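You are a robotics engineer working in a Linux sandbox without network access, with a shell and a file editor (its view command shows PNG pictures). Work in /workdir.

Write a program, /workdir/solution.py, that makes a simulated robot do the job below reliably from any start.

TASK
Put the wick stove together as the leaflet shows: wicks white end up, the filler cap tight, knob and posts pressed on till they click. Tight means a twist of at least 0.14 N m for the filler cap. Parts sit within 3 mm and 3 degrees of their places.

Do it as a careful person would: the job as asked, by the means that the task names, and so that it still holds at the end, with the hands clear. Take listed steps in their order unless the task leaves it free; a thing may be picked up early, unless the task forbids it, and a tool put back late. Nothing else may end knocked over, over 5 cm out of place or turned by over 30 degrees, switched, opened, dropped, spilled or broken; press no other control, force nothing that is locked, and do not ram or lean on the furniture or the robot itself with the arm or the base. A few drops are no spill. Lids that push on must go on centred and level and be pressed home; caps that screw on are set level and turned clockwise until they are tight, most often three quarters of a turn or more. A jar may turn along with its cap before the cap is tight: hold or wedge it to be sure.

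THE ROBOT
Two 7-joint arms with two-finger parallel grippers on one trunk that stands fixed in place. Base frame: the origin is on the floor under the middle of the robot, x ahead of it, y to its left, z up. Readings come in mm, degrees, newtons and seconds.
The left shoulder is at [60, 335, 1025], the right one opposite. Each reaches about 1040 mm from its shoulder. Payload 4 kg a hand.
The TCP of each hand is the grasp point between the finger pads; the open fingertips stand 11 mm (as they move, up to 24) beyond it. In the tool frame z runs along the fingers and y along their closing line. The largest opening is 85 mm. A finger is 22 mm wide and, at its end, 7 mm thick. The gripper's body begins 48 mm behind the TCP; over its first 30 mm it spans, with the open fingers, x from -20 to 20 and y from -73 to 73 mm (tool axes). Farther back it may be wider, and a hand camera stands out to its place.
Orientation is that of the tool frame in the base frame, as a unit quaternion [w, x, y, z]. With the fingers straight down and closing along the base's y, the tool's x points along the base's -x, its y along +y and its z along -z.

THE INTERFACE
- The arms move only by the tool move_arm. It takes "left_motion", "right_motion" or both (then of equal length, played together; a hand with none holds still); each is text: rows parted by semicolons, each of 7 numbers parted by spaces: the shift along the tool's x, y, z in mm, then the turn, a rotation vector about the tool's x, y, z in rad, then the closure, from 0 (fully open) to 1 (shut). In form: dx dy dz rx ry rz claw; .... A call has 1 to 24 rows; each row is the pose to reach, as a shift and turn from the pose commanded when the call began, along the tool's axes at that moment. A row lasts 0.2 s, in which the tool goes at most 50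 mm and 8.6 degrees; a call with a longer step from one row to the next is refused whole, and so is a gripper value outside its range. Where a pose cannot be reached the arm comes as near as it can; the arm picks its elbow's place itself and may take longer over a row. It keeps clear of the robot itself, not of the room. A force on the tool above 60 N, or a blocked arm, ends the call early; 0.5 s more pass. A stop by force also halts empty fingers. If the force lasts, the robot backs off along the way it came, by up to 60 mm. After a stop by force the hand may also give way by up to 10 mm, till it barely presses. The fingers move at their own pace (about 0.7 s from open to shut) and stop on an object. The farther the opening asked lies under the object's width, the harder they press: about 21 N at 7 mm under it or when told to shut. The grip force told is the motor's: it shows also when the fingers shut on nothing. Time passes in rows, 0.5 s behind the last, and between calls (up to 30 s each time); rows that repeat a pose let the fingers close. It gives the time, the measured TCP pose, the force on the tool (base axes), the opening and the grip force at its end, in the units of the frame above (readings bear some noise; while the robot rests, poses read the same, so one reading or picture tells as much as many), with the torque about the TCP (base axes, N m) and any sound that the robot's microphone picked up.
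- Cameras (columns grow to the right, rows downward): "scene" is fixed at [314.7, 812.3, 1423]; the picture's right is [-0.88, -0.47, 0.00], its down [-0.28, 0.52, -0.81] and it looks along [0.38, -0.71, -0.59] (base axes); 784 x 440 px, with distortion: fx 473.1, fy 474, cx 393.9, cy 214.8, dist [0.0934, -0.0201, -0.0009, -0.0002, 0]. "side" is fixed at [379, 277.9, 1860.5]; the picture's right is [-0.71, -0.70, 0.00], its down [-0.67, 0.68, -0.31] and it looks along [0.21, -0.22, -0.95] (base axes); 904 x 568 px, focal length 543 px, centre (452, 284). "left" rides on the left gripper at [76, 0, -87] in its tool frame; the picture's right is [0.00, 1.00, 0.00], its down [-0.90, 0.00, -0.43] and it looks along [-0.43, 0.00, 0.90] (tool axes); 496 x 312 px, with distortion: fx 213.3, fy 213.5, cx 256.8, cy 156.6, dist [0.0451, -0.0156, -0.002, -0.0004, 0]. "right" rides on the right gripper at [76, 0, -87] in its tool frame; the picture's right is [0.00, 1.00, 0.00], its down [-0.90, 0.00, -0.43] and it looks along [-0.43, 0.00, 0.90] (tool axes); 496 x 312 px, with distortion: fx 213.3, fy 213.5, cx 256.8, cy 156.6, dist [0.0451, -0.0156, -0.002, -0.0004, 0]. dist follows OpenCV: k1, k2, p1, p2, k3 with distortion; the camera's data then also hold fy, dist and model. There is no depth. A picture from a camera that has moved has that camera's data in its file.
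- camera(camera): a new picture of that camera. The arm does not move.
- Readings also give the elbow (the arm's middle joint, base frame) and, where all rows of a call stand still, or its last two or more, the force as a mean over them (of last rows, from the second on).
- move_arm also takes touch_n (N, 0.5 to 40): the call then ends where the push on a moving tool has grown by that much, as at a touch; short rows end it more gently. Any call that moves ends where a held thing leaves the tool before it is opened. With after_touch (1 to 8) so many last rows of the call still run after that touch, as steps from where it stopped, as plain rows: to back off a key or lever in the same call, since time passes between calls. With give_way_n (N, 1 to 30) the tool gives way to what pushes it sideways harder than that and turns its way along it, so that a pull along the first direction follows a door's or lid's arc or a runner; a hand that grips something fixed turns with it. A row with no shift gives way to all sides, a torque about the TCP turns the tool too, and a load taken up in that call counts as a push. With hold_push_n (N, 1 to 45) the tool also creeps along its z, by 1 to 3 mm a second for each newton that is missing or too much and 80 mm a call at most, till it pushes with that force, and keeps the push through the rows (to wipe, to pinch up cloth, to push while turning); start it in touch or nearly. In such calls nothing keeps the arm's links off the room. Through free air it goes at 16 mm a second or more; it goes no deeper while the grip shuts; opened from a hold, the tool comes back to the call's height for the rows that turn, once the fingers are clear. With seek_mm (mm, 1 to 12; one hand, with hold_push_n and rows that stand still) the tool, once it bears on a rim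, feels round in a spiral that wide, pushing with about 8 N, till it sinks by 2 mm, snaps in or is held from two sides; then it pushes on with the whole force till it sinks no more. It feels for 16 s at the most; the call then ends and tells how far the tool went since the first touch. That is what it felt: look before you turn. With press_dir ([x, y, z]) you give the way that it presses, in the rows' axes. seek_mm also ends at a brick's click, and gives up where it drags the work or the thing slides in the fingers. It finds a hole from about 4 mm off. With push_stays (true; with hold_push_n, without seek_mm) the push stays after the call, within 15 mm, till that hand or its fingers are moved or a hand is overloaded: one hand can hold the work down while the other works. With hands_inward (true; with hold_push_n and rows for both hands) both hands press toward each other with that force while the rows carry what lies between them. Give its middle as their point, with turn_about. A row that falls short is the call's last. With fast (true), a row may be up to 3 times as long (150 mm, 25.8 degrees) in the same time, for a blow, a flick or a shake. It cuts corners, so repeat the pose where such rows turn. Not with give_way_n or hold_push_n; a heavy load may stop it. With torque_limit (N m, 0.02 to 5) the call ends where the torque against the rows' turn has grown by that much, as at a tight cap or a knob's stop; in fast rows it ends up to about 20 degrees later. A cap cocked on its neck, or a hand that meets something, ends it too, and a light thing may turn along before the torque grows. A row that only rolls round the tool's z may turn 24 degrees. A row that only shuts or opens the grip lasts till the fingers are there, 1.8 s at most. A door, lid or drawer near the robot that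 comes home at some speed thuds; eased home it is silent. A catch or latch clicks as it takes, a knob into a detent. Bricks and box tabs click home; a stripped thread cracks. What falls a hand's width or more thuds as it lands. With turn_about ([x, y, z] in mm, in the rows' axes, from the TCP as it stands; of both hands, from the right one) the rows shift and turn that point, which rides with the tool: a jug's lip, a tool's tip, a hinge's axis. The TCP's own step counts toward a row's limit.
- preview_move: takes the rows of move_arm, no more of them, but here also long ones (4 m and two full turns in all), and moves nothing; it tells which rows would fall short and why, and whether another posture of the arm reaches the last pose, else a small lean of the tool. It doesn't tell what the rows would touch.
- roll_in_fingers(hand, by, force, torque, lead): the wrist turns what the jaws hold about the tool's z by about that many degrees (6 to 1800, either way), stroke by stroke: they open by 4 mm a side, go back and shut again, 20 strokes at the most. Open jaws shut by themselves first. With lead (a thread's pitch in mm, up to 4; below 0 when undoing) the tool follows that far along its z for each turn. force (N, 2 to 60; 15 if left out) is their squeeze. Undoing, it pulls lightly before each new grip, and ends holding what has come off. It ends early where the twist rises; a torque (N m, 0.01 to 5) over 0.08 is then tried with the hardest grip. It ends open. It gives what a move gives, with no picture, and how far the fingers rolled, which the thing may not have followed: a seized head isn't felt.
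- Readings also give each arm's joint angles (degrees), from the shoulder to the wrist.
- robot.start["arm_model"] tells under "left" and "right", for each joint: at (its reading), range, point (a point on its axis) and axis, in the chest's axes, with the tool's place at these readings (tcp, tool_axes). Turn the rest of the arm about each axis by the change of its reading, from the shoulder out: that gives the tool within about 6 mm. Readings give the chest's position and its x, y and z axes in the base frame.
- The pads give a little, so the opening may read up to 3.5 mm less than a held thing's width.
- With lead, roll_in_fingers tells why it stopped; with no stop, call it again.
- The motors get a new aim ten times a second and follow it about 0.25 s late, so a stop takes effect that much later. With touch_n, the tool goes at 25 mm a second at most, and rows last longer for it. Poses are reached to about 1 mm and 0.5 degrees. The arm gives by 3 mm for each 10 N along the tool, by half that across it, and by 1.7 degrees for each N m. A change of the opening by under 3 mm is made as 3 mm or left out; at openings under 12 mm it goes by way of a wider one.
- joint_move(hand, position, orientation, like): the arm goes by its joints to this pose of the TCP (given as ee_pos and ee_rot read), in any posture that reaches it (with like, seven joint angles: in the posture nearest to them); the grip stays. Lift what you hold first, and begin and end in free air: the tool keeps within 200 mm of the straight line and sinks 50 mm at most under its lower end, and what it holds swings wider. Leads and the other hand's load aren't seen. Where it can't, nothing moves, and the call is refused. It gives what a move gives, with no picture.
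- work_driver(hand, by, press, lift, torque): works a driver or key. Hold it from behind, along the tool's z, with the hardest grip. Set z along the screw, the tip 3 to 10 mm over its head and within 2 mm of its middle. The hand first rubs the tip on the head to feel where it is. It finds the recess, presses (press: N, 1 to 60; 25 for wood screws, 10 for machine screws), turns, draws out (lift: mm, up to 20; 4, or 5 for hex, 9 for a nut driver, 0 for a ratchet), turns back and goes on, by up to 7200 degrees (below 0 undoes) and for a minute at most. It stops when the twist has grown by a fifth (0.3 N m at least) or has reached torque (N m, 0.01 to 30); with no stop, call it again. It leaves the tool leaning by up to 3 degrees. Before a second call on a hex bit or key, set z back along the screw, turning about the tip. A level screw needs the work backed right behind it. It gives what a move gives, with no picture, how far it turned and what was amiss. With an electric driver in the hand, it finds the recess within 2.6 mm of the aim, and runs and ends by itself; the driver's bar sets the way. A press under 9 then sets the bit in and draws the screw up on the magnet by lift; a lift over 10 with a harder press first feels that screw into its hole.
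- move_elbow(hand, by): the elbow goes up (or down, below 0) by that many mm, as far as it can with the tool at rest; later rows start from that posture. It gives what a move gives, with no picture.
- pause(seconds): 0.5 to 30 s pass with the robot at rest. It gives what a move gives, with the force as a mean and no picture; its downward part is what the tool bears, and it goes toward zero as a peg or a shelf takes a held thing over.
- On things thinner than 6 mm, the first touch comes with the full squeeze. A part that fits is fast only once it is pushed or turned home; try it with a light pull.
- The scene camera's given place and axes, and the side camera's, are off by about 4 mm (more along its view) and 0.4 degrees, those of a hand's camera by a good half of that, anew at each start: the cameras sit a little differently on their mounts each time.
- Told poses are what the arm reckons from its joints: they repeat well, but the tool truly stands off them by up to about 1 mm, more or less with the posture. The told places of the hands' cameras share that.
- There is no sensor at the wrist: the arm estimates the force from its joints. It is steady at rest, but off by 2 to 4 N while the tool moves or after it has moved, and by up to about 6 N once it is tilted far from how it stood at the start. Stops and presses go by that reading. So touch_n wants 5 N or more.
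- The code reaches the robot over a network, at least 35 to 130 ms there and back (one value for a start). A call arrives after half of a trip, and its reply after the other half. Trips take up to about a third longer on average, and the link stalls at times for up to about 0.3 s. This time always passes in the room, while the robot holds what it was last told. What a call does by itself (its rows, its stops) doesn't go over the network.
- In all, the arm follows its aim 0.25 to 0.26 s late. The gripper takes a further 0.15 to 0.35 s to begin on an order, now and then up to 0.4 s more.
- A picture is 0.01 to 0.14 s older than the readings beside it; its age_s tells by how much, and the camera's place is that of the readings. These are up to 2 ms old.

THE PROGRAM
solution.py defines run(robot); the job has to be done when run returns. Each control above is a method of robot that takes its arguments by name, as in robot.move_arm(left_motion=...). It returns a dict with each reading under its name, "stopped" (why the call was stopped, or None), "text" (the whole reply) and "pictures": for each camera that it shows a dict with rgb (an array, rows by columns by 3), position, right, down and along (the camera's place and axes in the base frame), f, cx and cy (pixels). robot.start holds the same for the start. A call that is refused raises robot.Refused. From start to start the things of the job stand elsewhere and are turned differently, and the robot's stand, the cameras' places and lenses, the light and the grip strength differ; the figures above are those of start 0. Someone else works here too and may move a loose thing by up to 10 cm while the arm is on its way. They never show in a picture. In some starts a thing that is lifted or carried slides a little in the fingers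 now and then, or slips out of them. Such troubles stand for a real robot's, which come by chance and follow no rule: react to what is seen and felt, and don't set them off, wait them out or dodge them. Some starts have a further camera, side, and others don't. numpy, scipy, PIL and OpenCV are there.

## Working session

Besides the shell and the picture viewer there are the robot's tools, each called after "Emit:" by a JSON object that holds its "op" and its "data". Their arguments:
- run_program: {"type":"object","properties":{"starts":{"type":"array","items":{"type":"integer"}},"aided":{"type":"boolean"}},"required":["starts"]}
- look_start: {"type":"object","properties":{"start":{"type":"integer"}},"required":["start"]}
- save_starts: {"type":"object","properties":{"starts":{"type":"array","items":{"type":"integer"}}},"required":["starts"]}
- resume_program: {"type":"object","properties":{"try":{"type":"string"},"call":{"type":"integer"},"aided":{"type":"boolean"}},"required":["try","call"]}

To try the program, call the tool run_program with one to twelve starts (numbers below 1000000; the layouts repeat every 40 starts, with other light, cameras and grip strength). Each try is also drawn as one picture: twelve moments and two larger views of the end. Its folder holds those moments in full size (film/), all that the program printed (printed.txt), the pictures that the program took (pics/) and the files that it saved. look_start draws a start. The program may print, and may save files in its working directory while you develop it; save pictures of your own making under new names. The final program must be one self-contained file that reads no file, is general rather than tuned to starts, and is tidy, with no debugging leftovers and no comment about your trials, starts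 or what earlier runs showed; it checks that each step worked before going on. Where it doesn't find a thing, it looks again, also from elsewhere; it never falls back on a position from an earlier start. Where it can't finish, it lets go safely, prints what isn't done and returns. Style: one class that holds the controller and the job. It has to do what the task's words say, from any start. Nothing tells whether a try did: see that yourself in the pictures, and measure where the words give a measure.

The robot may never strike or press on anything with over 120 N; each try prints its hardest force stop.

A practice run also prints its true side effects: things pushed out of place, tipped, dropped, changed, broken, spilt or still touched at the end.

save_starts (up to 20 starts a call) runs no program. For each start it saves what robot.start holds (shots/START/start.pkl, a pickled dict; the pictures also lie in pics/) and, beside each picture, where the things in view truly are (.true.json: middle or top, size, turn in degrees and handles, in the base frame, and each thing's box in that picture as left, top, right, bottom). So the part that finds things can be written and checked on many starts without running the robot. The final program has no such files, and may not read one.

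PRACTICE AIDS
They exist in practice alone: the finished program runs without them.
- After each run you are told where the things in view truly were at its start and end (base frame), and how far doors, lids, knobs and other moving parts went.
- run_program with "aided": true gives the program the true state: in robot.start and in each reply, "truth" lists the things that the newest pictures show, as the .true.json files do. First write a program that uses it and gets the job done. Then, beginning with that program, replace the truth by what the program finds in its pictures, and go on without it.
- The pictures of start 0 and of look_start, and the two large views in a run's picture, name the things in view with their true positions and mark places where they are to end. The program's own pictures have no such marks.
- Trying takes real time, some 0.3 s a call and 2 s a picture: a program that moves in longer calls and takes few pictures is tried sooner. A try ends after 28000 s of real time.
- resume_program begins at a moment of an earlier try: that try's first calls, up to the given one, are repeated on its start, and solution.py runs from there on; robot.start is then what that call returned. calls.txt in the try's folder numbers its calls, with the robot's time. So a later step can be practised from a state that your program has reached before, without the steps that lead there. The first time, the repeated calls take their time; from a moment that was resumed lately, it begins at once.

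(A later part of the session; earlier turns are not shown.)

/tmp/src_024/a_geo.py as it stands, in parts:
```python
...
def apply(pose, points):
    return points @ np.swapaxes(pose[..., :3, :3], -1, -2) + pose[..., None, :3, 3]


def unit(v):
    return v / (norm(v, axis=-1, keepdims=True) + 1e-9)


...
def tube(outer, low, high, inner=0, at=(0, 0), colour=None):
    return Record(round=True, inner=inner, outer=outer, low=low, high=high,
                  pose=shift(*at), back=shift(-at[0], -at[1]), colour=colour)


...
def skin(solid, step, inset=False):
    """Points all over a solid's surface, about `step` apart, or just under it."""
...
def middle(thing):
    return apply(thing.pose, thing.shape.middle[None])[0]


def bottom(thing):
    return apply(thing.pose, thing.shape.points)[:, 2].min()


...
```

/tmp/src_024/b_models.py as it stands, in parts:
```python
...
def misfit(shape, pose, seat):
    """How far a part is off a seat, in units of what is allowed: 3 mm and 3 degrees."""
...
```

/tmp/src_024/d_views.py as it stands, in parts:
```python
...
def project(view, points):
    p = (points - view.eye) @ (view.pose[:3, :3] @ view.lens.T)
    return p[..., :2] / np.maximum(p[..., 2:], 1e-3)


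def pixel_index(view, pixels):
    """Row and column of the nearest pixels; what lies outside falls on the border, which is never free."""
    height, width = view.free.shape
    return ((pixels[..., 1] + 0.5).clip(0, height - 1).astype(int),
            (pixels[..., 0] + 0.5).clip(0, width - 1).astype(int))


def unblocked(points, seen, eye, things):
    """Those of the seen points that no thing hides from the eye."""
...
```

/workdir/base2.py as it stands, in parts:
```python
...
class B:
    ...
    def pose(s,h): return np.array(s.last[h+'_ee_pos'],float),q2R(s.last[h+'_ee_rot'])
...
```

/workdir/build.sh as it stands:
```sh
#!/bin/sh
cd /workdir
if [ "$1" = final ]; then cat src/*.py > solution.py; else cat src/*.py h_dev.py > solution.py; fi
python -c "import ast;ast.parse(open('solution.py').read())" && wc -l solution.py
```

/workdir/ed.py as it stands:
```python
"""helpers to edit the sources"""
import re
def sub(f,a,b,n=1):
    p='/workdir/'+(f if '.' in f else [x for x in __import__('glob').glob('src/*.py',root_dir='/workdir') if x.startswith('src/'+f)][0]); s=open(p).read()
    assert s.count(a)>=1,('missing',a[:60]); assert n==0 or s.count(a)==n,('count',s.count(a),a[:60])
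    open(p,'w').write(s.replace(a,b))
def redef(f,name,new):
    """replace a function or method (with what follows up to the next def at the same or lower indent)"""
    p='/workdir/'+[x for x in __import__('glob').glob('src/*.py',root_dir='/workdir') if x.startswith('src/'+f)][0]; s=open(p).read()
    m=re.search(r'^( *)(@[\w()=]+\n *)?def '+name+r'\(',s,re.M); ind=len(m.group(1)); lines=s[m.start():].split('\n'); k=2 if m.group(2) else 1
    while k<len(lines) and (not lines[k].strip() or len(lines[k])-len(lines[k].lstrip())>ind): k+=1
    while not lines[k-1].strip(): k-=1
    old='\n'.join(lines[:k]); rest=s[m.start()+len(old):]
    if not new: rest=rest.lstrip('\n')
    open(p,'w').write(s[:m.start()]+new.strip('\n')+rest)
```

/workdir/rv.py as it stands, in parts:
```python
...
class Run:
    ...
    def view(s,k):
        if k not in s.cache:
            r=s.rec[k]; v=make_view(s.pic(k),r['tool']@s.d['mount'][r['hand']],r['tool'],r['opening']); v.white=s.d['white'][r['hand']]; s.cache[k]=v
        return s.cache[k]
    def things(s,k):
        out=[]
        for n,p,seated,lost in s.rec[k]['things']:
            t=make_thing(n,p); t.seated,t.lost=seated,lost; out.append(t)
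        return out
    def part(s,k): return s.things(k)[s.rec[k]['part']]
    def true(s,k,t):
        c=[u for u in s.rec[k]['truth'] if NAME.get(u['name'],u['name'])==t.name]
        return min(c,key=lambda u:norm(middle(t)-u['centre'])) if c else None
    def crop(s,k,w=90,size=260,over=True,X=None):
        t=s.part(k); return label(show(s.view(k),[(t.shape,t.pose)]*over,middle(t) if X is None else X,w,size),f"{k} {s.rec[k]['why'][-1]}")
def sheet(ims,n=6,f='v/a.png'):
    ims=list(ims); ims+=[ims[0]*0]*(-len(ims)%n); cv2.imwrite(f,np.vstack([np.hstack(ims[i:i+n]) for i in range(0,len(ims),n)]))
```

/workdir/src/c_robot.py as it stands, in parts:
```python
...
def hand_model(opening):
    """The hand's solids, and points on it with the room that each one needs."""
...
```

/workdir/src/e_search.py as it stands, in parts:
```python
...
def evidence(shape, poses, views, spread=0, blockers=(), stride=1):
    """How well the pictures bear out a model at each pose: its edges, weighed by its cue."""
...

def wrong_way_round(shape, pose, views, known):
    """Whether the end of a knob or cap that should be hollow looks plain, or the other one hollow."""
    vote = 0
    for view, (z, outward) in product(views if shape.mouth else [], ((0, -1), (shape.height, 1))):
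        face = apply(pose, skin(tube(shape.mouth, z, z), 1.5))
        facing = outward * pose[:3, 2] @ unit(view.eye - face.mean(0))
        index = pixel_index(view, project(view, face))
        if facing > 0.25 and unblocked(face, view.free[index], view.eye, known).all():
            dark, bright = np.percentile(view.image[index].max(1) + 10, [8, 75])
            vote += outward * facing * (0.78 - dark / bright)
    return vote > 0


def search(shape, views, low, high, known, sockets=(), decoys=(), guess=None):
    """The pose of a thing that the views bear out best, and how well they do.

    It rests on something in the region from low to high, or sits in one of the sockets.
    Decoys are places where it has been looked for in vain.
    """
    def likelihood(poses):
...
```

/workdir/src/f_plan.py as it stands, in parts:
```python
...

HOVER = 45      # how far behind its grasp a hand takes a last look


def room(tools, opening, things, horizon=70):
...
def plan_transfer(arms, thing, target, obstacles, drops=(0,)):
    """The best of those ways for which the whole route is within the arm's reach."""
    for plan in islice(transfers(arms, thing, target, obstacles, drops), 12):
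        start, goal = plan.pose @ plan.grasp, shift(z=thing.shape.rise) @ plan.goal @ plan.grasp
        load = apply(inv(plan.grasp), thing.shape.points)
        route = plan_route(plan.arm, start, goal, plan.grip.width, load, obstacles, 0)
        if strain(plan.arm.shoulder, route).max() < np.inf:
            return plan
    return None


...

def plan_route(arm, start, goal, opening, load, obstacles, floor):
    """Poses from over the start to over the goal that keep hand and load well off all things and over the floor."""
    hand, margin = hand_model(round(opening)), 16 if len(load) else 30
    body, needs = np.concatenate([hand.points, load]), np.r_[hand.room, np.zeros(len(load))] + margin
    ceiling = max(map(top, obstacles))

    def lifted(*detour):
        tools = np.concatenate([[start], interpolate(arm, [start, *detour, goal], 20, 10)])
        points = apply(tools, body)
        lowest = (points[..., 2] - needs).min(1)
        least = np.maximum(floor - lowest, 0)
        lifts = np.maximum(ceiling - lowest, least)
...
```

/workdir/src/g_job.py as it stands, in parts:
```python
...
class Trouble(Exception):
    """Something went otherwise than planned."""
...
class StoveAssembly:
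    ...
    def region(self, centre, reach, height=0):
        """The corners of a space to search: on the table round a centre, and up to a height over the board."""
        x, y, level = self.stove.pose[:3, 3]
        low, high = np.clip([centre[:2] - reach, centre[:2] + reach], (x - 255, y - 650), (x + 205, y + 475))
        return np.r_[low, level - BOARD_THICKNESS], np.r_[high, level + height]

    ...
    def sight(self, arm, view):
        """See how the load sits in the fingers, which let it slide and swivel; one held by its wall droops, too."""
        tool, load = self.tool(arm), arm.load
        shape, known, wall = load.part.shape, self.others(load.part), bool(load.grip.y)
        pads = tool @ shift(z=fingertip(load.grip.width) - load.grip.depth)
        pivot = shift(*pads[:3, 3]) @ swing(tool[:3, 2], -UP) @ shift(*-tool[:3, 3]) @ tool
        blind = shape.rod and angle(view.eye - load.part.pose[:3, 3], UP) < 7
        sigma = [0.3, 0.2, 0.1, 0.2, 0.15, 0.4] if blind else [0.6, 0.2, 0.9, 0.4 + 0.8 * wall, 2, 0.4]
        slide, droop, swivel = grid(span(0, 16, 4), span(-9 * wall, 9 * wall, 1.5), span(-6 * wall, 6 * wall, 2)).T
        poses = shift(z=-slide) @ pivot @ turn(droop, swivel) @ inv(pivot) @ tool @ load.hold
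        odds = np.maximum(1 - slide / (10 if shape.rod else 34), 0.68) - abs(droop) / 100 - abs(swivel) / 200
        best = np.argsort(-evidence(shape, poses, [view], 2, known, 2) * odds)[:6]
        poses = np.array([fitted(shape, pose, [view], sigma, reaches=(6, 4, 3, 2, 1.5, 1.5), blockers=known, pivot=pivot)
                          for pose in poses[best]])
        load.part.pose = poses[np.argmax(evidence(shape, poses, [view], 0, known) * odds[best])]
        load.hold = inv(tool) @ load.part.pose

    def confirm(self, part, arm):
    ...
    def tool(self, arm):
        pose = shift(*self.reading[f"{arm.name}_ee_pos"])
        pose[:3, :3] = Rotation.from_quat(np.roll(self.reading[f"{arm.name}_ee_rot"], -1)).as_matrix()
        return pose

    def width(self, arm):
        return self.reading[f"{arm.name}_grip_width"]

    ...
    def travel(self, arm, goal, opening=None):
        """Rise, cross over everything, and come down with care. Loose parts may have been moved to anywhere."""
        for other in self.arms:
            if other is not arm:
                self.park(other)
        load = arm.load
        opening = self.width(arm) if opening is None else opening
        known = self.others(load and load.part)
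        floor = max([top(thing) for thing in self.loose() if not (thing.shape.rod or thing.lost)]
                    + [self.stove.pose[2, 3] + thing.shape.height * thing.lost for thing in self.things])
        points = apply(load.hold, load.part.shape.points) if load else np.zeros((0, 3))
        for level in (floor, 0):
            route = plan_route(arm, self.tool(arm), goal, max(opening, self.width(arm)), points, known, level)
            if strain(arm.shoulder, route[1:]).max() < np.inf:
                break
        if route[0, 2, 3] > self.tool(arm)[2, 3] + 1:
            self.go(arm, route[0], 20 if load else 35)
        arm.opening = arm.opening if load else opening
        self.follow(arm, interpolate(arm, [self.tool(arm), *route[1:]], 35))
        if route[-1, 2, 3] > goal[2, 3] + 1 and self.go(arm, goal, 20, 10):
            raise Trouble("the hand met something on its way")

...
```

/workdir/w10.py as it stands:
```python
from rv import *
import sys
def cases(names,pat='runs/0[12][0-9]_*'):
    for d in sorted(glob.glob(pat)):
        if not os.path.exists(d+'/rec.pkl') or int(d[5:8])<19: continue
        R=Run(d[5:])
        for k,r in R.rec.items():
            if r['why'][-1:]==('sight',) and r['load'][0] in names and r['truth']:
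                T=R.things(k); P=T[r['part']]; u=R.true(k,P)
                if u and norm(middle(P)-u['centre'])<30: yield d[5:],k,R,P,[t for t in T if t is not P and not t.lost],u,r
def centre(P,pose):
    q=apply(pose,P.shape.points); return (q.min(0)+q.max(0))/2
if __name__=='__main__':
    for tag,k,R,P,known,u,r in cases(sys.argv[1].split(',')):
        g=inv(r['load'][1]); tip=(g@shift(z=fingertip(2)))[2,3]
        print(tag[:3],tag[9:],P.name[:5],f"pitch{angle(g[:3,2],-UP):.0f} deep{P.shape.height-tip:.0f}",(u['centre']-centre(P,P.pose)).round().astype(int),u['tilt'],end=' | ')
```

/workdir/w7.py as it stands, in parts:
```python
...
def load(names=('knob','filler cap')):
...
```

```bash
cd /workdir && grep -A75 "locate inner chimney" runs/025_start55/log.txt | cut -c1-165 | head -76
```

```text
429/101  locate inner chimney [-179.5 -120.3   42.5] T0 {'ev': 0.47, 's': 0.39} err[ 0.4 -0.3  1.1] T0/0
429/101  plan_fitting inner chimney left c0.5 w58/74 pitch15 at[ 0.  -1.6 76. ] drop0
436/102  pick ev0.3 moved[ 0.2 -0.2 -0.6] w57.6 f29.6 err[ 0.4 -0.2  0.5] T1/0
440/103    sight hold[-0.8 -0.   1.5]r[ 0.1 -0.7  0. ] err[ 0.1 -0.1 -0.9] T1/1
443/104   register [-0.2  0.  -0.2]r[-0.   0.  -0.2] err[-0.8 -0.3 -1.5] T0/0
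445/104    tap True z105.5 F[1.8, -1.0, 0.6]
448/105  confirm ev0.22 misfit0.36 err[ 0.6 -0.1 -0.1] T0/0
453/107  inspect {'ev': 0.22, 's': 0.41} misfit0.36 err[ 0.3 -0.4  0.1] T1/0
460/109  locate flame spreader [ -28.4 -229.5   13. ] T0 {'ev': 0.22, 's': 0.45} err[ 0.4 -0.6  0.6] T0/0
460/109  plan_fitting flame spreader left c1.1 w12/28 pitch15 at[ 5.2  0.  38. ] drop0
467/110  pick ev0.35 moved[-0.3  0.2  0.3] w14.1 f30.1 err[ 0.1 -0.3  0.9] T0/0
468/110    ! ['stopped in row 6 (left hand): the held thing left the tool']
468/110 TROUBLE bring>insert>travel it slipped out of the fingers {'ev': 0.35, 's': 0.45}
494/120  locate flame spreader [ -29.1 -232.4   13. ] T0 {'ev': 0.35, 's': 0.46} err[-0.3 -0.5  0.6] T0/0 cpu26
494/120  plan_fitting flame spreader left c1.4 w12/28 pitch15 at[-3.7 -3.7 38. ] drop0
503/121  pick ev0.36 moved[-0.1  0.2 -0. ] w13.6 f30.1 err[-0.4 -0.3  0.5] T0/0
507/122    sight hold[-0.7  0.   0.4]r[-0.  -0.4  0. ] err[ 0.6  0.3 -0.1] T1/0
510/123   register [-0.2 -0.1  0.1]r[ 0.   0.  -0.2] err[ 0.4 -0.3 -0. ] T0/1
512/123    tap True z184.6 F[0.3, 0.1, 1.6]
515/124  confirm ev0.31 misfit0.24 err[ 0.1 -0.8  0.5] T1/0
519/126 TROUBLE bring>inspect it sits askew {'ev': 0.31, 's': 0.32}
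523/128  locate flame spreader [  1.1   1.1 185.9] T173 {'ev': 0.31, 's': 0.33} err[  1.2   0.7 -10.3] T173/0
523/128  plan_fitting flame spreader none
531/129   pick ev0.28 moved[-0.3 -0.4  0.1] w58.7 f29.7 err[  0.9   0.2 -10.3] T173/0
537/129  lay_aside done
545/131  locate flame spreader [-188.3 -101.5   13. ] T0 {'ev': 0.28, 's': 0.5} err[ 0.6 -0.6  0.6] T0/0
545/131  plan_fitting flame spreader left c1.3 w12/28 pitch15 at[ 3.7 -3.7 38. ] drop0
554/132  pick ev0.35 moved[0.2 0.4 0.2] w14.1 f29.7 err[ 0.7 -0.2  0.7] T1/0
555/132    ! ['stopped in row 5 (left hand): the held thing left the tool']
555/132 TROUBLE bring>insert>travel it slipped out of the fingers {'ev': 0.35, 's': 0.5}
581/142  locate flame spreader [-189.  -100.3   13.1] T0 {'ev': 0.35, 's': 0.44} err[-0.3  0.7  0.7] T0/0 cpu22
581/142  plan_fitting flame spreader left c1.3 w12/28 pitch15 at[-4.5  2.6 38. ] drop0
590/143  pick ev0.36 moved[ 0.3  0.  -0.1] w14.1 f29.9 err[0.2 0.8 0.5] T0/0
594/144    sight hold[-0.6 -0.   0.1]r[ 0.  -1.6  0. ] err[-0.4  0.   0.6] T2/0
597/145   register [-0.2 -0.4  0.1]r[ 0.  -0.  -0.2] err[-0.2  0.1  1.1] T0/1
599/145    tap False z178.0 F[1.9, 0.4, 1.1]
602/146 TROUBLE bring>confirm it can't be seen on its seat {'ev': 0.08, 's': 0.44}
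625/156 TROUBLE bring>locate it isn't where it seemed to be {'ev': 0.08, 's': 0.12}
649/166  locate flame spreader [  0.4  -1.5 118.6] T177 {'ev': 0.08, 's': 0.37} err[ 0.3 -0.8 -9.2] T177/0 cpu27
649/166  plan_fitting flame spreader none
653/167 TROUBLE bring>lay_aside>pick it is no longer in its place {'ev': 0.03, 's': 0.37}
679/177  locate flame spreader [  0.9  -2.  118.3] T177 {'ev': 0.03, 's': 0.3} err[ 1.  -0.8 -9.5] T177/0 cpu29
679/177  plan_fitting flame spreader none
682/178 TROUBLE bring>lay_aside>pick it is no longer in its place {'ev': 0.03, 's': 0.3}
713/188 TROUBLE bring>locate it isn't where it seemed to be {'ev': 0.03, 's': 0.12}
742/198  locate flame spreader [  2.7 329.3  40.7] T64 {'ev': 0.03, 's': 0.14} err[  2.4 334.6 -90.2] T64/0 cpu24
742/198  plan_fitting flame spreader left c1.4 w12/28 pitch30 at[10.1  0.  36. ] drop0
746/199 TROUBLE bring>pick it is no longer in its place {'ev': 0.0, 's': 0.14}
749/199 END t1848.7 real1468 cpu464 mem283
```

```bash
cd /workdir && for s in 44 49 52; do echo "== $s"; grep -B6 -A2 "TROUBLE" runs/025_start$s/log.txt | cut -c1-150; done; grep -h "inspect {" runs/025_*/log.txt | grep -v misfit | sed "s/.*'ev': \([0-9.]*\).*/\1/" | sort -n | tr '\n' ' '
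```

```text
== 44
424/96  plan_fitting flame spreader left c0.8 w12/28 pitch0 at[ 0.   0.  34.7] drop0
431/97  pick ev0.33 moved[ 0.5 -0.1  0.5] w13.6 f37.4 err[ 0.2  1.  -0.6] T1/0
435/98    sight hold[-0.7 -0.   4.2]r[-0.  -1.1  0. ] err[ 0.5  1.8 -0.7] T1/1
438/99   register [-0.2  0.6  0.5]r[-0.1  0.  -0. ] err[-0.2  1.2 -1.3] T0/1
440/99    tap True z185.2 F[0.0, 1.1, 1.5]
443/100  confirm ev0.28 misfit0.20 err[ 0.6  0.4 -0.9] T0/0
447/102 TROUBLE bring>inspect it sits askew {'ev': 0.28, 's': 0.33}
451/104  locate flame spreader [  0.4  -0.4 198.9] T1 {'ev': 0.28, 's': 0.35} err[ 0.5  0.3 -0.4] T1/0
460/106  locate outer chimney [ 168.5 -205.9   40.4] T9 {'ev': 0.28, 's': 0.33} err[ 0.6  0.7 -0.7] T9/9
--
479/110  confirm ev0.22 misfit0.22 err[ 1.   0.6 -1.8] T1/0
484/112  inspect {'ev': 0.22, 's': 0.43} misfit0.46 err[ 1.  -0.8 -1.4] T0/0
490/114  locate heat shield [  54.8 -347.1   52.6] T0 {'ev': 0.22, 's': 0.38} err[-0.1 -1.6 -0.5] T0/0
490/114  plan_fitting heat shield right c1.4 w2/18 pitch15 at[ 62.4 -12.2 115.4] drop0
495/115  pick ev0.28 moved[ 0.1  0.2 -0.2] w2.8 f32.7 err[-0.1 -1.2 -0.8] T0/0
496/115    ! ['stopped in row 6 (right hand): the held thing left the tool']
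496/115 TROUBLE bring>insert>travel it slipped out of the fingers {'ev': 0.28, 's': 0.38}
520/125  locate heat shield [  78.8 -323.3   52.5] T0 {'ev': 0.28, 's': 0.38} err[ 0.9 -0.5 -0.6] T0/0 cpu19
520/125  plan_fitting heat shield right c1.4 w2/18 pitch15 at[-47.9  41.7 115.4] drop0
== 49
516/113  confirm ev0.27 misfit0.45 err[-0.1 -0.1 -1.1] T0/0
522/115  inspect {'ev': 0.27, 's': 0.46} misfit0.18 err[ 0.1  0.2 -1. ] T0/0
530/117  locate heat shield [  55.2 -345.3   52.5] T0 {'ev': 0.27, 's': 0.43} err[ 0.  -0.2  0.4] T0/0
530/117  plan_fitting heat shield right c1.9 w2/18 pitch30 at[ 39.1  50.7 113.7] drop0
535/118  pick ev0.35 moved[-0.2 -0.5 -0.7] w3.2 f24.2 err[-0.4 -0.6 -0.3] T0/0
536/118    ! ['stopped in row 5 (right hand): the held thing left the tool']
536/118 TROUBLE bring>insert>travel it slipped out of the fingers {'ev': 0.35, 's': 0.43}
560/128  locate heat shield [  59.6 -352.3   52.5] T0 {'ev': 0.35, 's': 0.42} err[ 0.3 -0.3  0.4] T0/0 cpu18
560/128  plan_fitting heat shield right c1.9 w2/18 pitch30 at[  8.5  63.4 113.7] drop0
566/129  pick ev0.34 moved[ 0.  -0.3 -0.5] w3.2 f23.9 err[ 0.5 -0.3 -0.1] T0/0
569/130    sight hold[-0.4 -0.3  0.5]r[ 0.3  0.2 -0. ] err[-0.1  0.4 -1.8] T1/1
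573/131    sight hold[ 0.  11.4  6.7]r[-5.6  1.5 -2.9] err[-1.  -1.6  0.9] T7/5
573/131   register [ 0.1 -0.2  0.2]r[-0. -0. -0.] err[-1.  -1.6  0.9] T7/5
575/131    tap True z109.8 F[-1.2, 0.1, 0.5]
578/132 TROUBLE bring>confirm it can't be seen on its seat {'ev': 0.09, 's': 0.42}
606/142  locate heat shield [  0.5   4.5 164.8] T7 {'ev': 0.09, 's': 0.4} err[ 0.1 -0.3 -1.3] T7/6 cpu19
606/142  plan_fitting heat shield left c1.6 w2/18 pitch0 at[ 31.7  54.9 116. ] drop0
== 52
394/88  locate inner chimney [-214.6  -50.1   43.6] T1 {'ev': 0.32, 's': 0.37} err[ 0.4 -0.4  0.6] T1/0
394/88  plan_fitting inner chimney left c0.6 w58/74 pitch15 at[-1.6 -0.4 76. ] drop0
401/89  pick ev0.32 moved[ 0.5  0.3 -0.4] w58.0 f26.9 err[ 0.7 -0.1  0.1] T0/0
405/90    sight hold[-2.6 -0.4 12. ]r[0.2 1.  0.1] err[30.5 -9.8 -4.3] T1/52
408/91   register [1.5 0.3 1.5]r[ 0.  -0.1 -0.1] err[30.  -9.7 -4.7] T0/53
410/91    tap False z100.1 F[0.4, 0.1, -0.8]
413/92 TROUBLE bring>confirm it can't be seen on its seat {'ev': 0.09, 's': 0.37}
439/102  locate inner chimney [-43.7  -0.  150.4] T105 {'ev': 0.09, 's': 0.28} err[-0.7 -0.4 -1.7] T105/76 cpu24
439/102  plan_fitting inner chimney right c2.9 w58/74 pitch45 at[ 4.4  0.  59.4] drop0
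--
476/110  plan_fitting flame spreader left c1.6 w12/28 pitch30 at[ 5.   8.7 36. ] drop0
483/111  pick ev0.35 moved[-0.3  0.2  0.2] w13.7 f26.4 err[-0.  -1.1  1.3] T1/0
487/112    sight hold[-0.6  0.   0.7]r[0.  0.1 0. ] err[-0.4 -1.   0.4] T0/1
490/113   register [1.7 0.3 1.1]r[ 0.  0. -0.] err[ 0.1 -0.8  0.6] T0/1
492/113    tap True z186.9 F[-1.7, 0.3, 1.4]
495/114  confirm ev0.27 misfit0.25 err[-1.2 -0.4 -0.8] T1/0
499/116 TROUBLE bring>inspect it sits askew {'ev': 0.27, 's': 0.32}
503/118  locate flame spreader [  1.6   0.  199.9] T1 {'ev': 0.27, 's': 0.32} err[ 0.6 -0.3  0.7] T1/0
512/120  locate outer chimney [ 132.3 -220.6   45. ] T0 {'ev': 0.27, 's': 0.32} err[ 0.2 -0.9 -1.1] T0/0
0.27 0.29 0.3 0.3 0.31 0.32 0.32 0.32 0.33 0.33 0.33 0.34 0.34 0.34 0.36 0.36 0.36 0.37 0.37 0.37 0.38 0.38 0.39 0.39 0.4 0.4 0.4 0.4 0.4 0.4 0.41 0.42 0.42 0.42 0.42 0.43 0.44 0.44 0.44 0.45 0.46 0.47 0.47 0.47 0.47 0.47 0.47 0.47 0.47 0.47 0.48 0.49 0.49 0.49 0.49 0.49 0.49 0.5 0.5 0.5 0.51 0.51 0.52 0.54 
```

```bash
cd /workdir && python - <<'E'
from rv import *
R=Run('025_start55'); R2=Run('025_start52')
ims=[R.crop(k,w=110,size=300,over=False) for k in (124,125,126,127,128)]+[R2.crop(k,w=200,size=300) for k in (89,90,91,92)]+[R2.crop(115,w=110,size=300,over=False)]
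sheet(ims,5)
E
grep -n -A8 "pick ev0.32 moved\[ 0.5  0.3 -0.4" runs/025_start52/moves.txt | cut -c1-170
```

```text
395:#  pick ev0.32 moved[ 0.5  0.3 -0.4] w58.0 f26.9 err[ 0.7 -0.1  0.1] T0/0
396-402 t942.4 move_ l n8  p[499.3, 81.4, 944.7] F[0.8, -1.0, -2.7] w58.0 f26.0 J[-7, 36, -44, 89, 12, 58, 60] 
397-403 t945.6 move_ l n13  p[711.5, 130.3, 966.4] F[0.2, 0.2, -2.0] w58.0 f26.1 J[11, 45, -14, 57, 13, 64, -9] 
398-404 t947.0 move_ l n2 {'touch_n': 10} p[711.4, 130.5, 952.1] F[0.0, -0.4, -0.2] w58.0 f26.4 J[11, 46, -14, 58, 13, 63, -9] 
399-#    sight hold[-2.6 -0.4 12. ]r[0.2 1.  0.1] err[30.5 -9.8 -4.3] T1/52
400-406 t948.5 move_ l n3  p[713.1, 129.9, 964.8] F[-0.9, 1.1, -2.6] w58.0 f27.1 J[11, 46, -14, 55, 12, 66, -8] 
401-407 t950.2 move_ l n5 {'touch_n': 7} p[712.4, 129.4, 951.7] F[-0.1, 0.7, -1.2] w58.0 f27.0 J[11, 47, -14, 56, 12, 64, -9] 
402-#   register [1.5 0.3 1.5]r[ 0.  -0.1 -0.1] err[30.  -9.7 -4.7] T0/53
403-409 t951.4 move_ l n2 {'touch_n': 7} p[713.2, 129.7, 949.7] F[0.5, -1.8, -0.3] w58.0 f26.7 J[11, 47, -14, 56, 12, 64, -8] 
```

View /workdir/v/a.png

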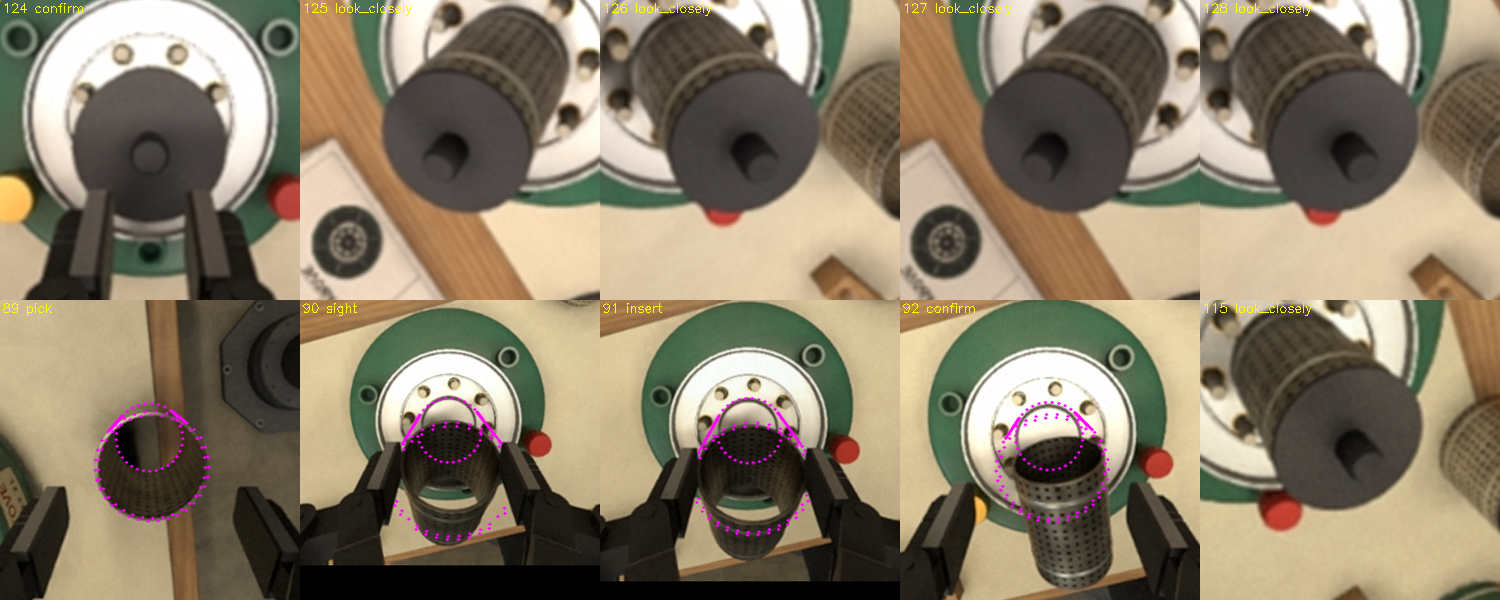

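```bash
cd /workdir && cat > w18.py <<'E'
from w10 import *
E={}
for d in sorted(glob.glob('runs/02[3-9]_*')):
  if not os.path.exists(d+'/rec.pkl'): continue
  R=Run(d[5:])
  for k,r in R.rec.items():
    if r['why'][-1:]!=('sight',) or r['load'][0] in('wick','post'): continue
    T=R.things(k); P=T[r['part']]; known=[t for t in T if t is not P and not t.lost]; u=R.true(k,P)
    J=object.__new__(StoveAssembly); J.things=T; J.tool=lambda arm:r['tool']
    arm=Record(load=Record(part=P,hold=r['load'][1],grip=r['load'][2]))
    J.sight(arm,R.view(k)); ev=evidence(P.shape,P.pose,[R.view(k)],0,known)
    E.setdefault(P.name,[]).append((round(float(ev),2),d[5:],k,u and u['tilt']))
for n,e in E.items(): print(n,len(e),sorted(e)[:6],np.median([x[0] for x in e]))
E
python w18.py
```

```text
knob 30 [(0.11, '023_start70', 21, 66), (0.11, '023_start70', 28, 59), (0.14, '023_start70', 23, 71), (0.14, '023_start70', 30, 54), (0.15, '023_start70', 16, 63), (0.15, '023_start70', 43, 9)] 0.29
filler cap 24 [(0.06, '024_start106', 24, 1), (0.08, '023_start73', 20, 4), (0.08, '024_start77', 24, 4), (0.08, '025_start67', 24, 1), (0.09, '024_start74', 24, 4), (0.09, '024_start75', 37, 0)] 0.12
inner chimney 30 [(0.1, '024_start106', 78, 10), (0.11, '024_start106', 85, 10), (0.12, '025_start52', 90, 52), (0.22, '023_start65', 81, 0), (0.22, '023_start68', 70, 0), (0.22, '024_start106', 83, 1)] 0.25
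flame spreader 25 [(0.13, '024_start79', 82, 2), (0.15, '023_start66', 76, 0), (0.16, '023_start68', 76, 0), (0.16, '024_start106', 100, 1), (0.16, '025_start44', 98, 1), (0.18, '023_start69', 76, 1)] 0.22
outer chimney 62 [(0.19, '023_start72', 82, 2), (0.2, '024_start75', 114, 1), (0.2, '025_start67', 107, 1), (0.21, '024_start106', 138, 1), (0.21, '025_start52', 123, 0), (0.21, '025_start67', 106, 1)] 0.25
heat shield 44 [(0.19, '024_start77', 99, 0), (0.2, '024_start80', 112, 1), (0.2, '025_start52', 131, 0), (0.21, '024_start79', 99, 0), (0.21, '025_start49', 131, 5), (0.21, '025_start49', 145, 1)] 0.25
pan support 22 [(0.25, '024_start77', 128, 0), (0.26, '023_start72', 116, 0), (0.26, '025_start53', 144, 0), (0.27, '023_start65', 127, 0), (0.27, '023_start66', 118, 1), (0.27, '024_start75', 155, 0)] 0.28500000000000003
```

```bash
cd /workdir && python - <<'E'
from ed import *
sub('f_','def plan_route(arm, start, goal, opening, load, obstacles, floor):\n    """Poses from over the start to over the goal that keep hand and load well off all things and over the floor."""\n    hand, margin = hand_model(round(opening)), 16 if len(load) else 30\n',
'def plan_route(arm, start, goal, opening, load, obstacles, floor=0, margin=MARGIN):\n    """Poses from over the start to over the goal that keep hand and load off all things and over the floor."""\n    hand = hand_model(round(opening))\n')
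sub('f_','load, obstacles, 0)','load, obstacles)')
sub('f_','HOVER = 45      # how far behind its grasp a hand takes a last look\n','HOVER = 45      # how far behind its grasp a hand takes a last look\nMARGIN = 16     # the least gap at which a hand and its load pass things\n')
sub('g_','''        for level in (floor, 0):
            route = plan_route(arm, self.tool(arm), goal, max(opening, self.width(arm)), points, known, level)
''','''        for caution in ((floor, MARGIN if load and load.part.shape.rod else 30), (0, MARGIN)):
            route = plan_route(arm, self.tool(arm), goal, max(opening, self.width(arm)), points, known, *caution)
''')
sub('g_','''        load.part.pose = poses[np.argmax(evidence(shape, poses, [view], 0, known) * odds[best])]
        load.hold = inv(tool) @ load.part.pose
''','''        scores = evidence(shape, poses, [view], 0, known)
        if shape.radius > 45 and not shape.rod and scores.max() < 0.15:
            raise Trouble("it has turned in the fingers")
        load.part.pose = poses[np.argmax(scores * odds[best])]
        load.hold = inv(tool) @ load.part.pose
''')
redef('e_','wrong_way_round','''
def wrong_way_round(shape, pose, views, known):
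    """Whether a thing is likely the other way up.

    A knob or cap is, if the end that should be hollow looks plain or the other one hollow.
    Other things whose ends differ hardly ever stand on their heads.
    """
    if not shape.mouth:
        return pose[2, 2] < -0.9 and not (shape.reversible or shape.rod)
    vote = 0
    for view, (z, outward) in product(views, ((0, -1), (shape.height, 1))):
        face = apply(pose, skin(tube(shape.mouth, z, z), 1.5))
        facing = outward * pose[:3, 2] @ unit(view.eye - face.mean(0))
        index = pixel_index(view, project(view, face))
        if facing > 0.25 and unblocked(face, view.free[index], view.eye, known).all():
            dark, bright = np.percentile(view.image[index].max(1) + 10, [8, 75])
            vote += outward * facing * (0.78 - dark / bright)
    return vote > 0
''')
E
cat > w19.py <<'E'
from w10 import *
for d in sorted(glob.glob('runs/02[4-9]_*')):
  R=Run(d[5:]); ks=[k for k,r in R.rec.items() if r['why'][-2:]==('inspect','look_closely') and R.part(k).name in sys.argv[1].split(',')]
  for k in ks[::2]:
    T=R.things(k); P=T[R.rec[k]['part']]; known=[t for t in T if t is not P and not t.lost]; V=[R.view(k),R.view(k+1)]
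    J=object.__new__(StoveAssembly); J.stove=T[0]
    reg=J.region(middle(P),20,bottom(P)-T[0].pose[2,3]+15)
    p,s=search(P.shape,V,*reg,known,[P.pose]); p2,s2=search(P.shape,V,*reg,known); u=R.true(k,P)
    print(d[5:],P.name[:5],f'mis{misfit(P.shape,p,P.pose):.2f} s{s:.2f} free mis{misfit(P.shape,p2,P.pose):.2f} s{s2:.2f}',u and u['tilt'])
E
python w19.py "flame spreader"
```

```text
024_start106 flame mis0.44 s0.33 free mis0.72 s0.29 0
024_start41 flame mis0.24 s0.37 free mis0.24 s0.34 0
024_start74 flame mis0.20 s0.36 free mis0.36 s0.34 0
024_start75 flame mis0.72 s0.34 free mis0.70 s0.33 0
024_start76 flame mis0.52 s0.34 free mis0.90 s0.32 0
024_start77 flame mis0.10 s0.34 free mis0.29 s0.31 0
024_start79 flame mis0.50 s0.35 free mis0.50 s0.35 0
024_start80 flame mis0.60 s0.38 free mis0.72 s0.33 0
025_start43 flame mis0.65 s0.34 free mis0.75 s0.30 0
025_start44 flame mis0.22 s0.33 free mis0.51 s0.30 0
025_start45 flame mis0.17 s0.38 free mis0.13 s0.36 0
025_start49 flame mis0.30 s0.42 free mis0.27 s0.37 0
025_start52 flame mis0.88 s0.32 free mis1.00 s0.29 0
025_start53 flame mis0.85 s0.33 free mis0.85 s0.33 0
025_start55 flame mis0.23 s0.32 free mis0.28 s0.30 0
025_start67 flame mis0.29 s0.36 free mis0.40 s0.36 0
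```

```bash
cd /workdir && ./build.sh
```

```text
1770 solution.py
```

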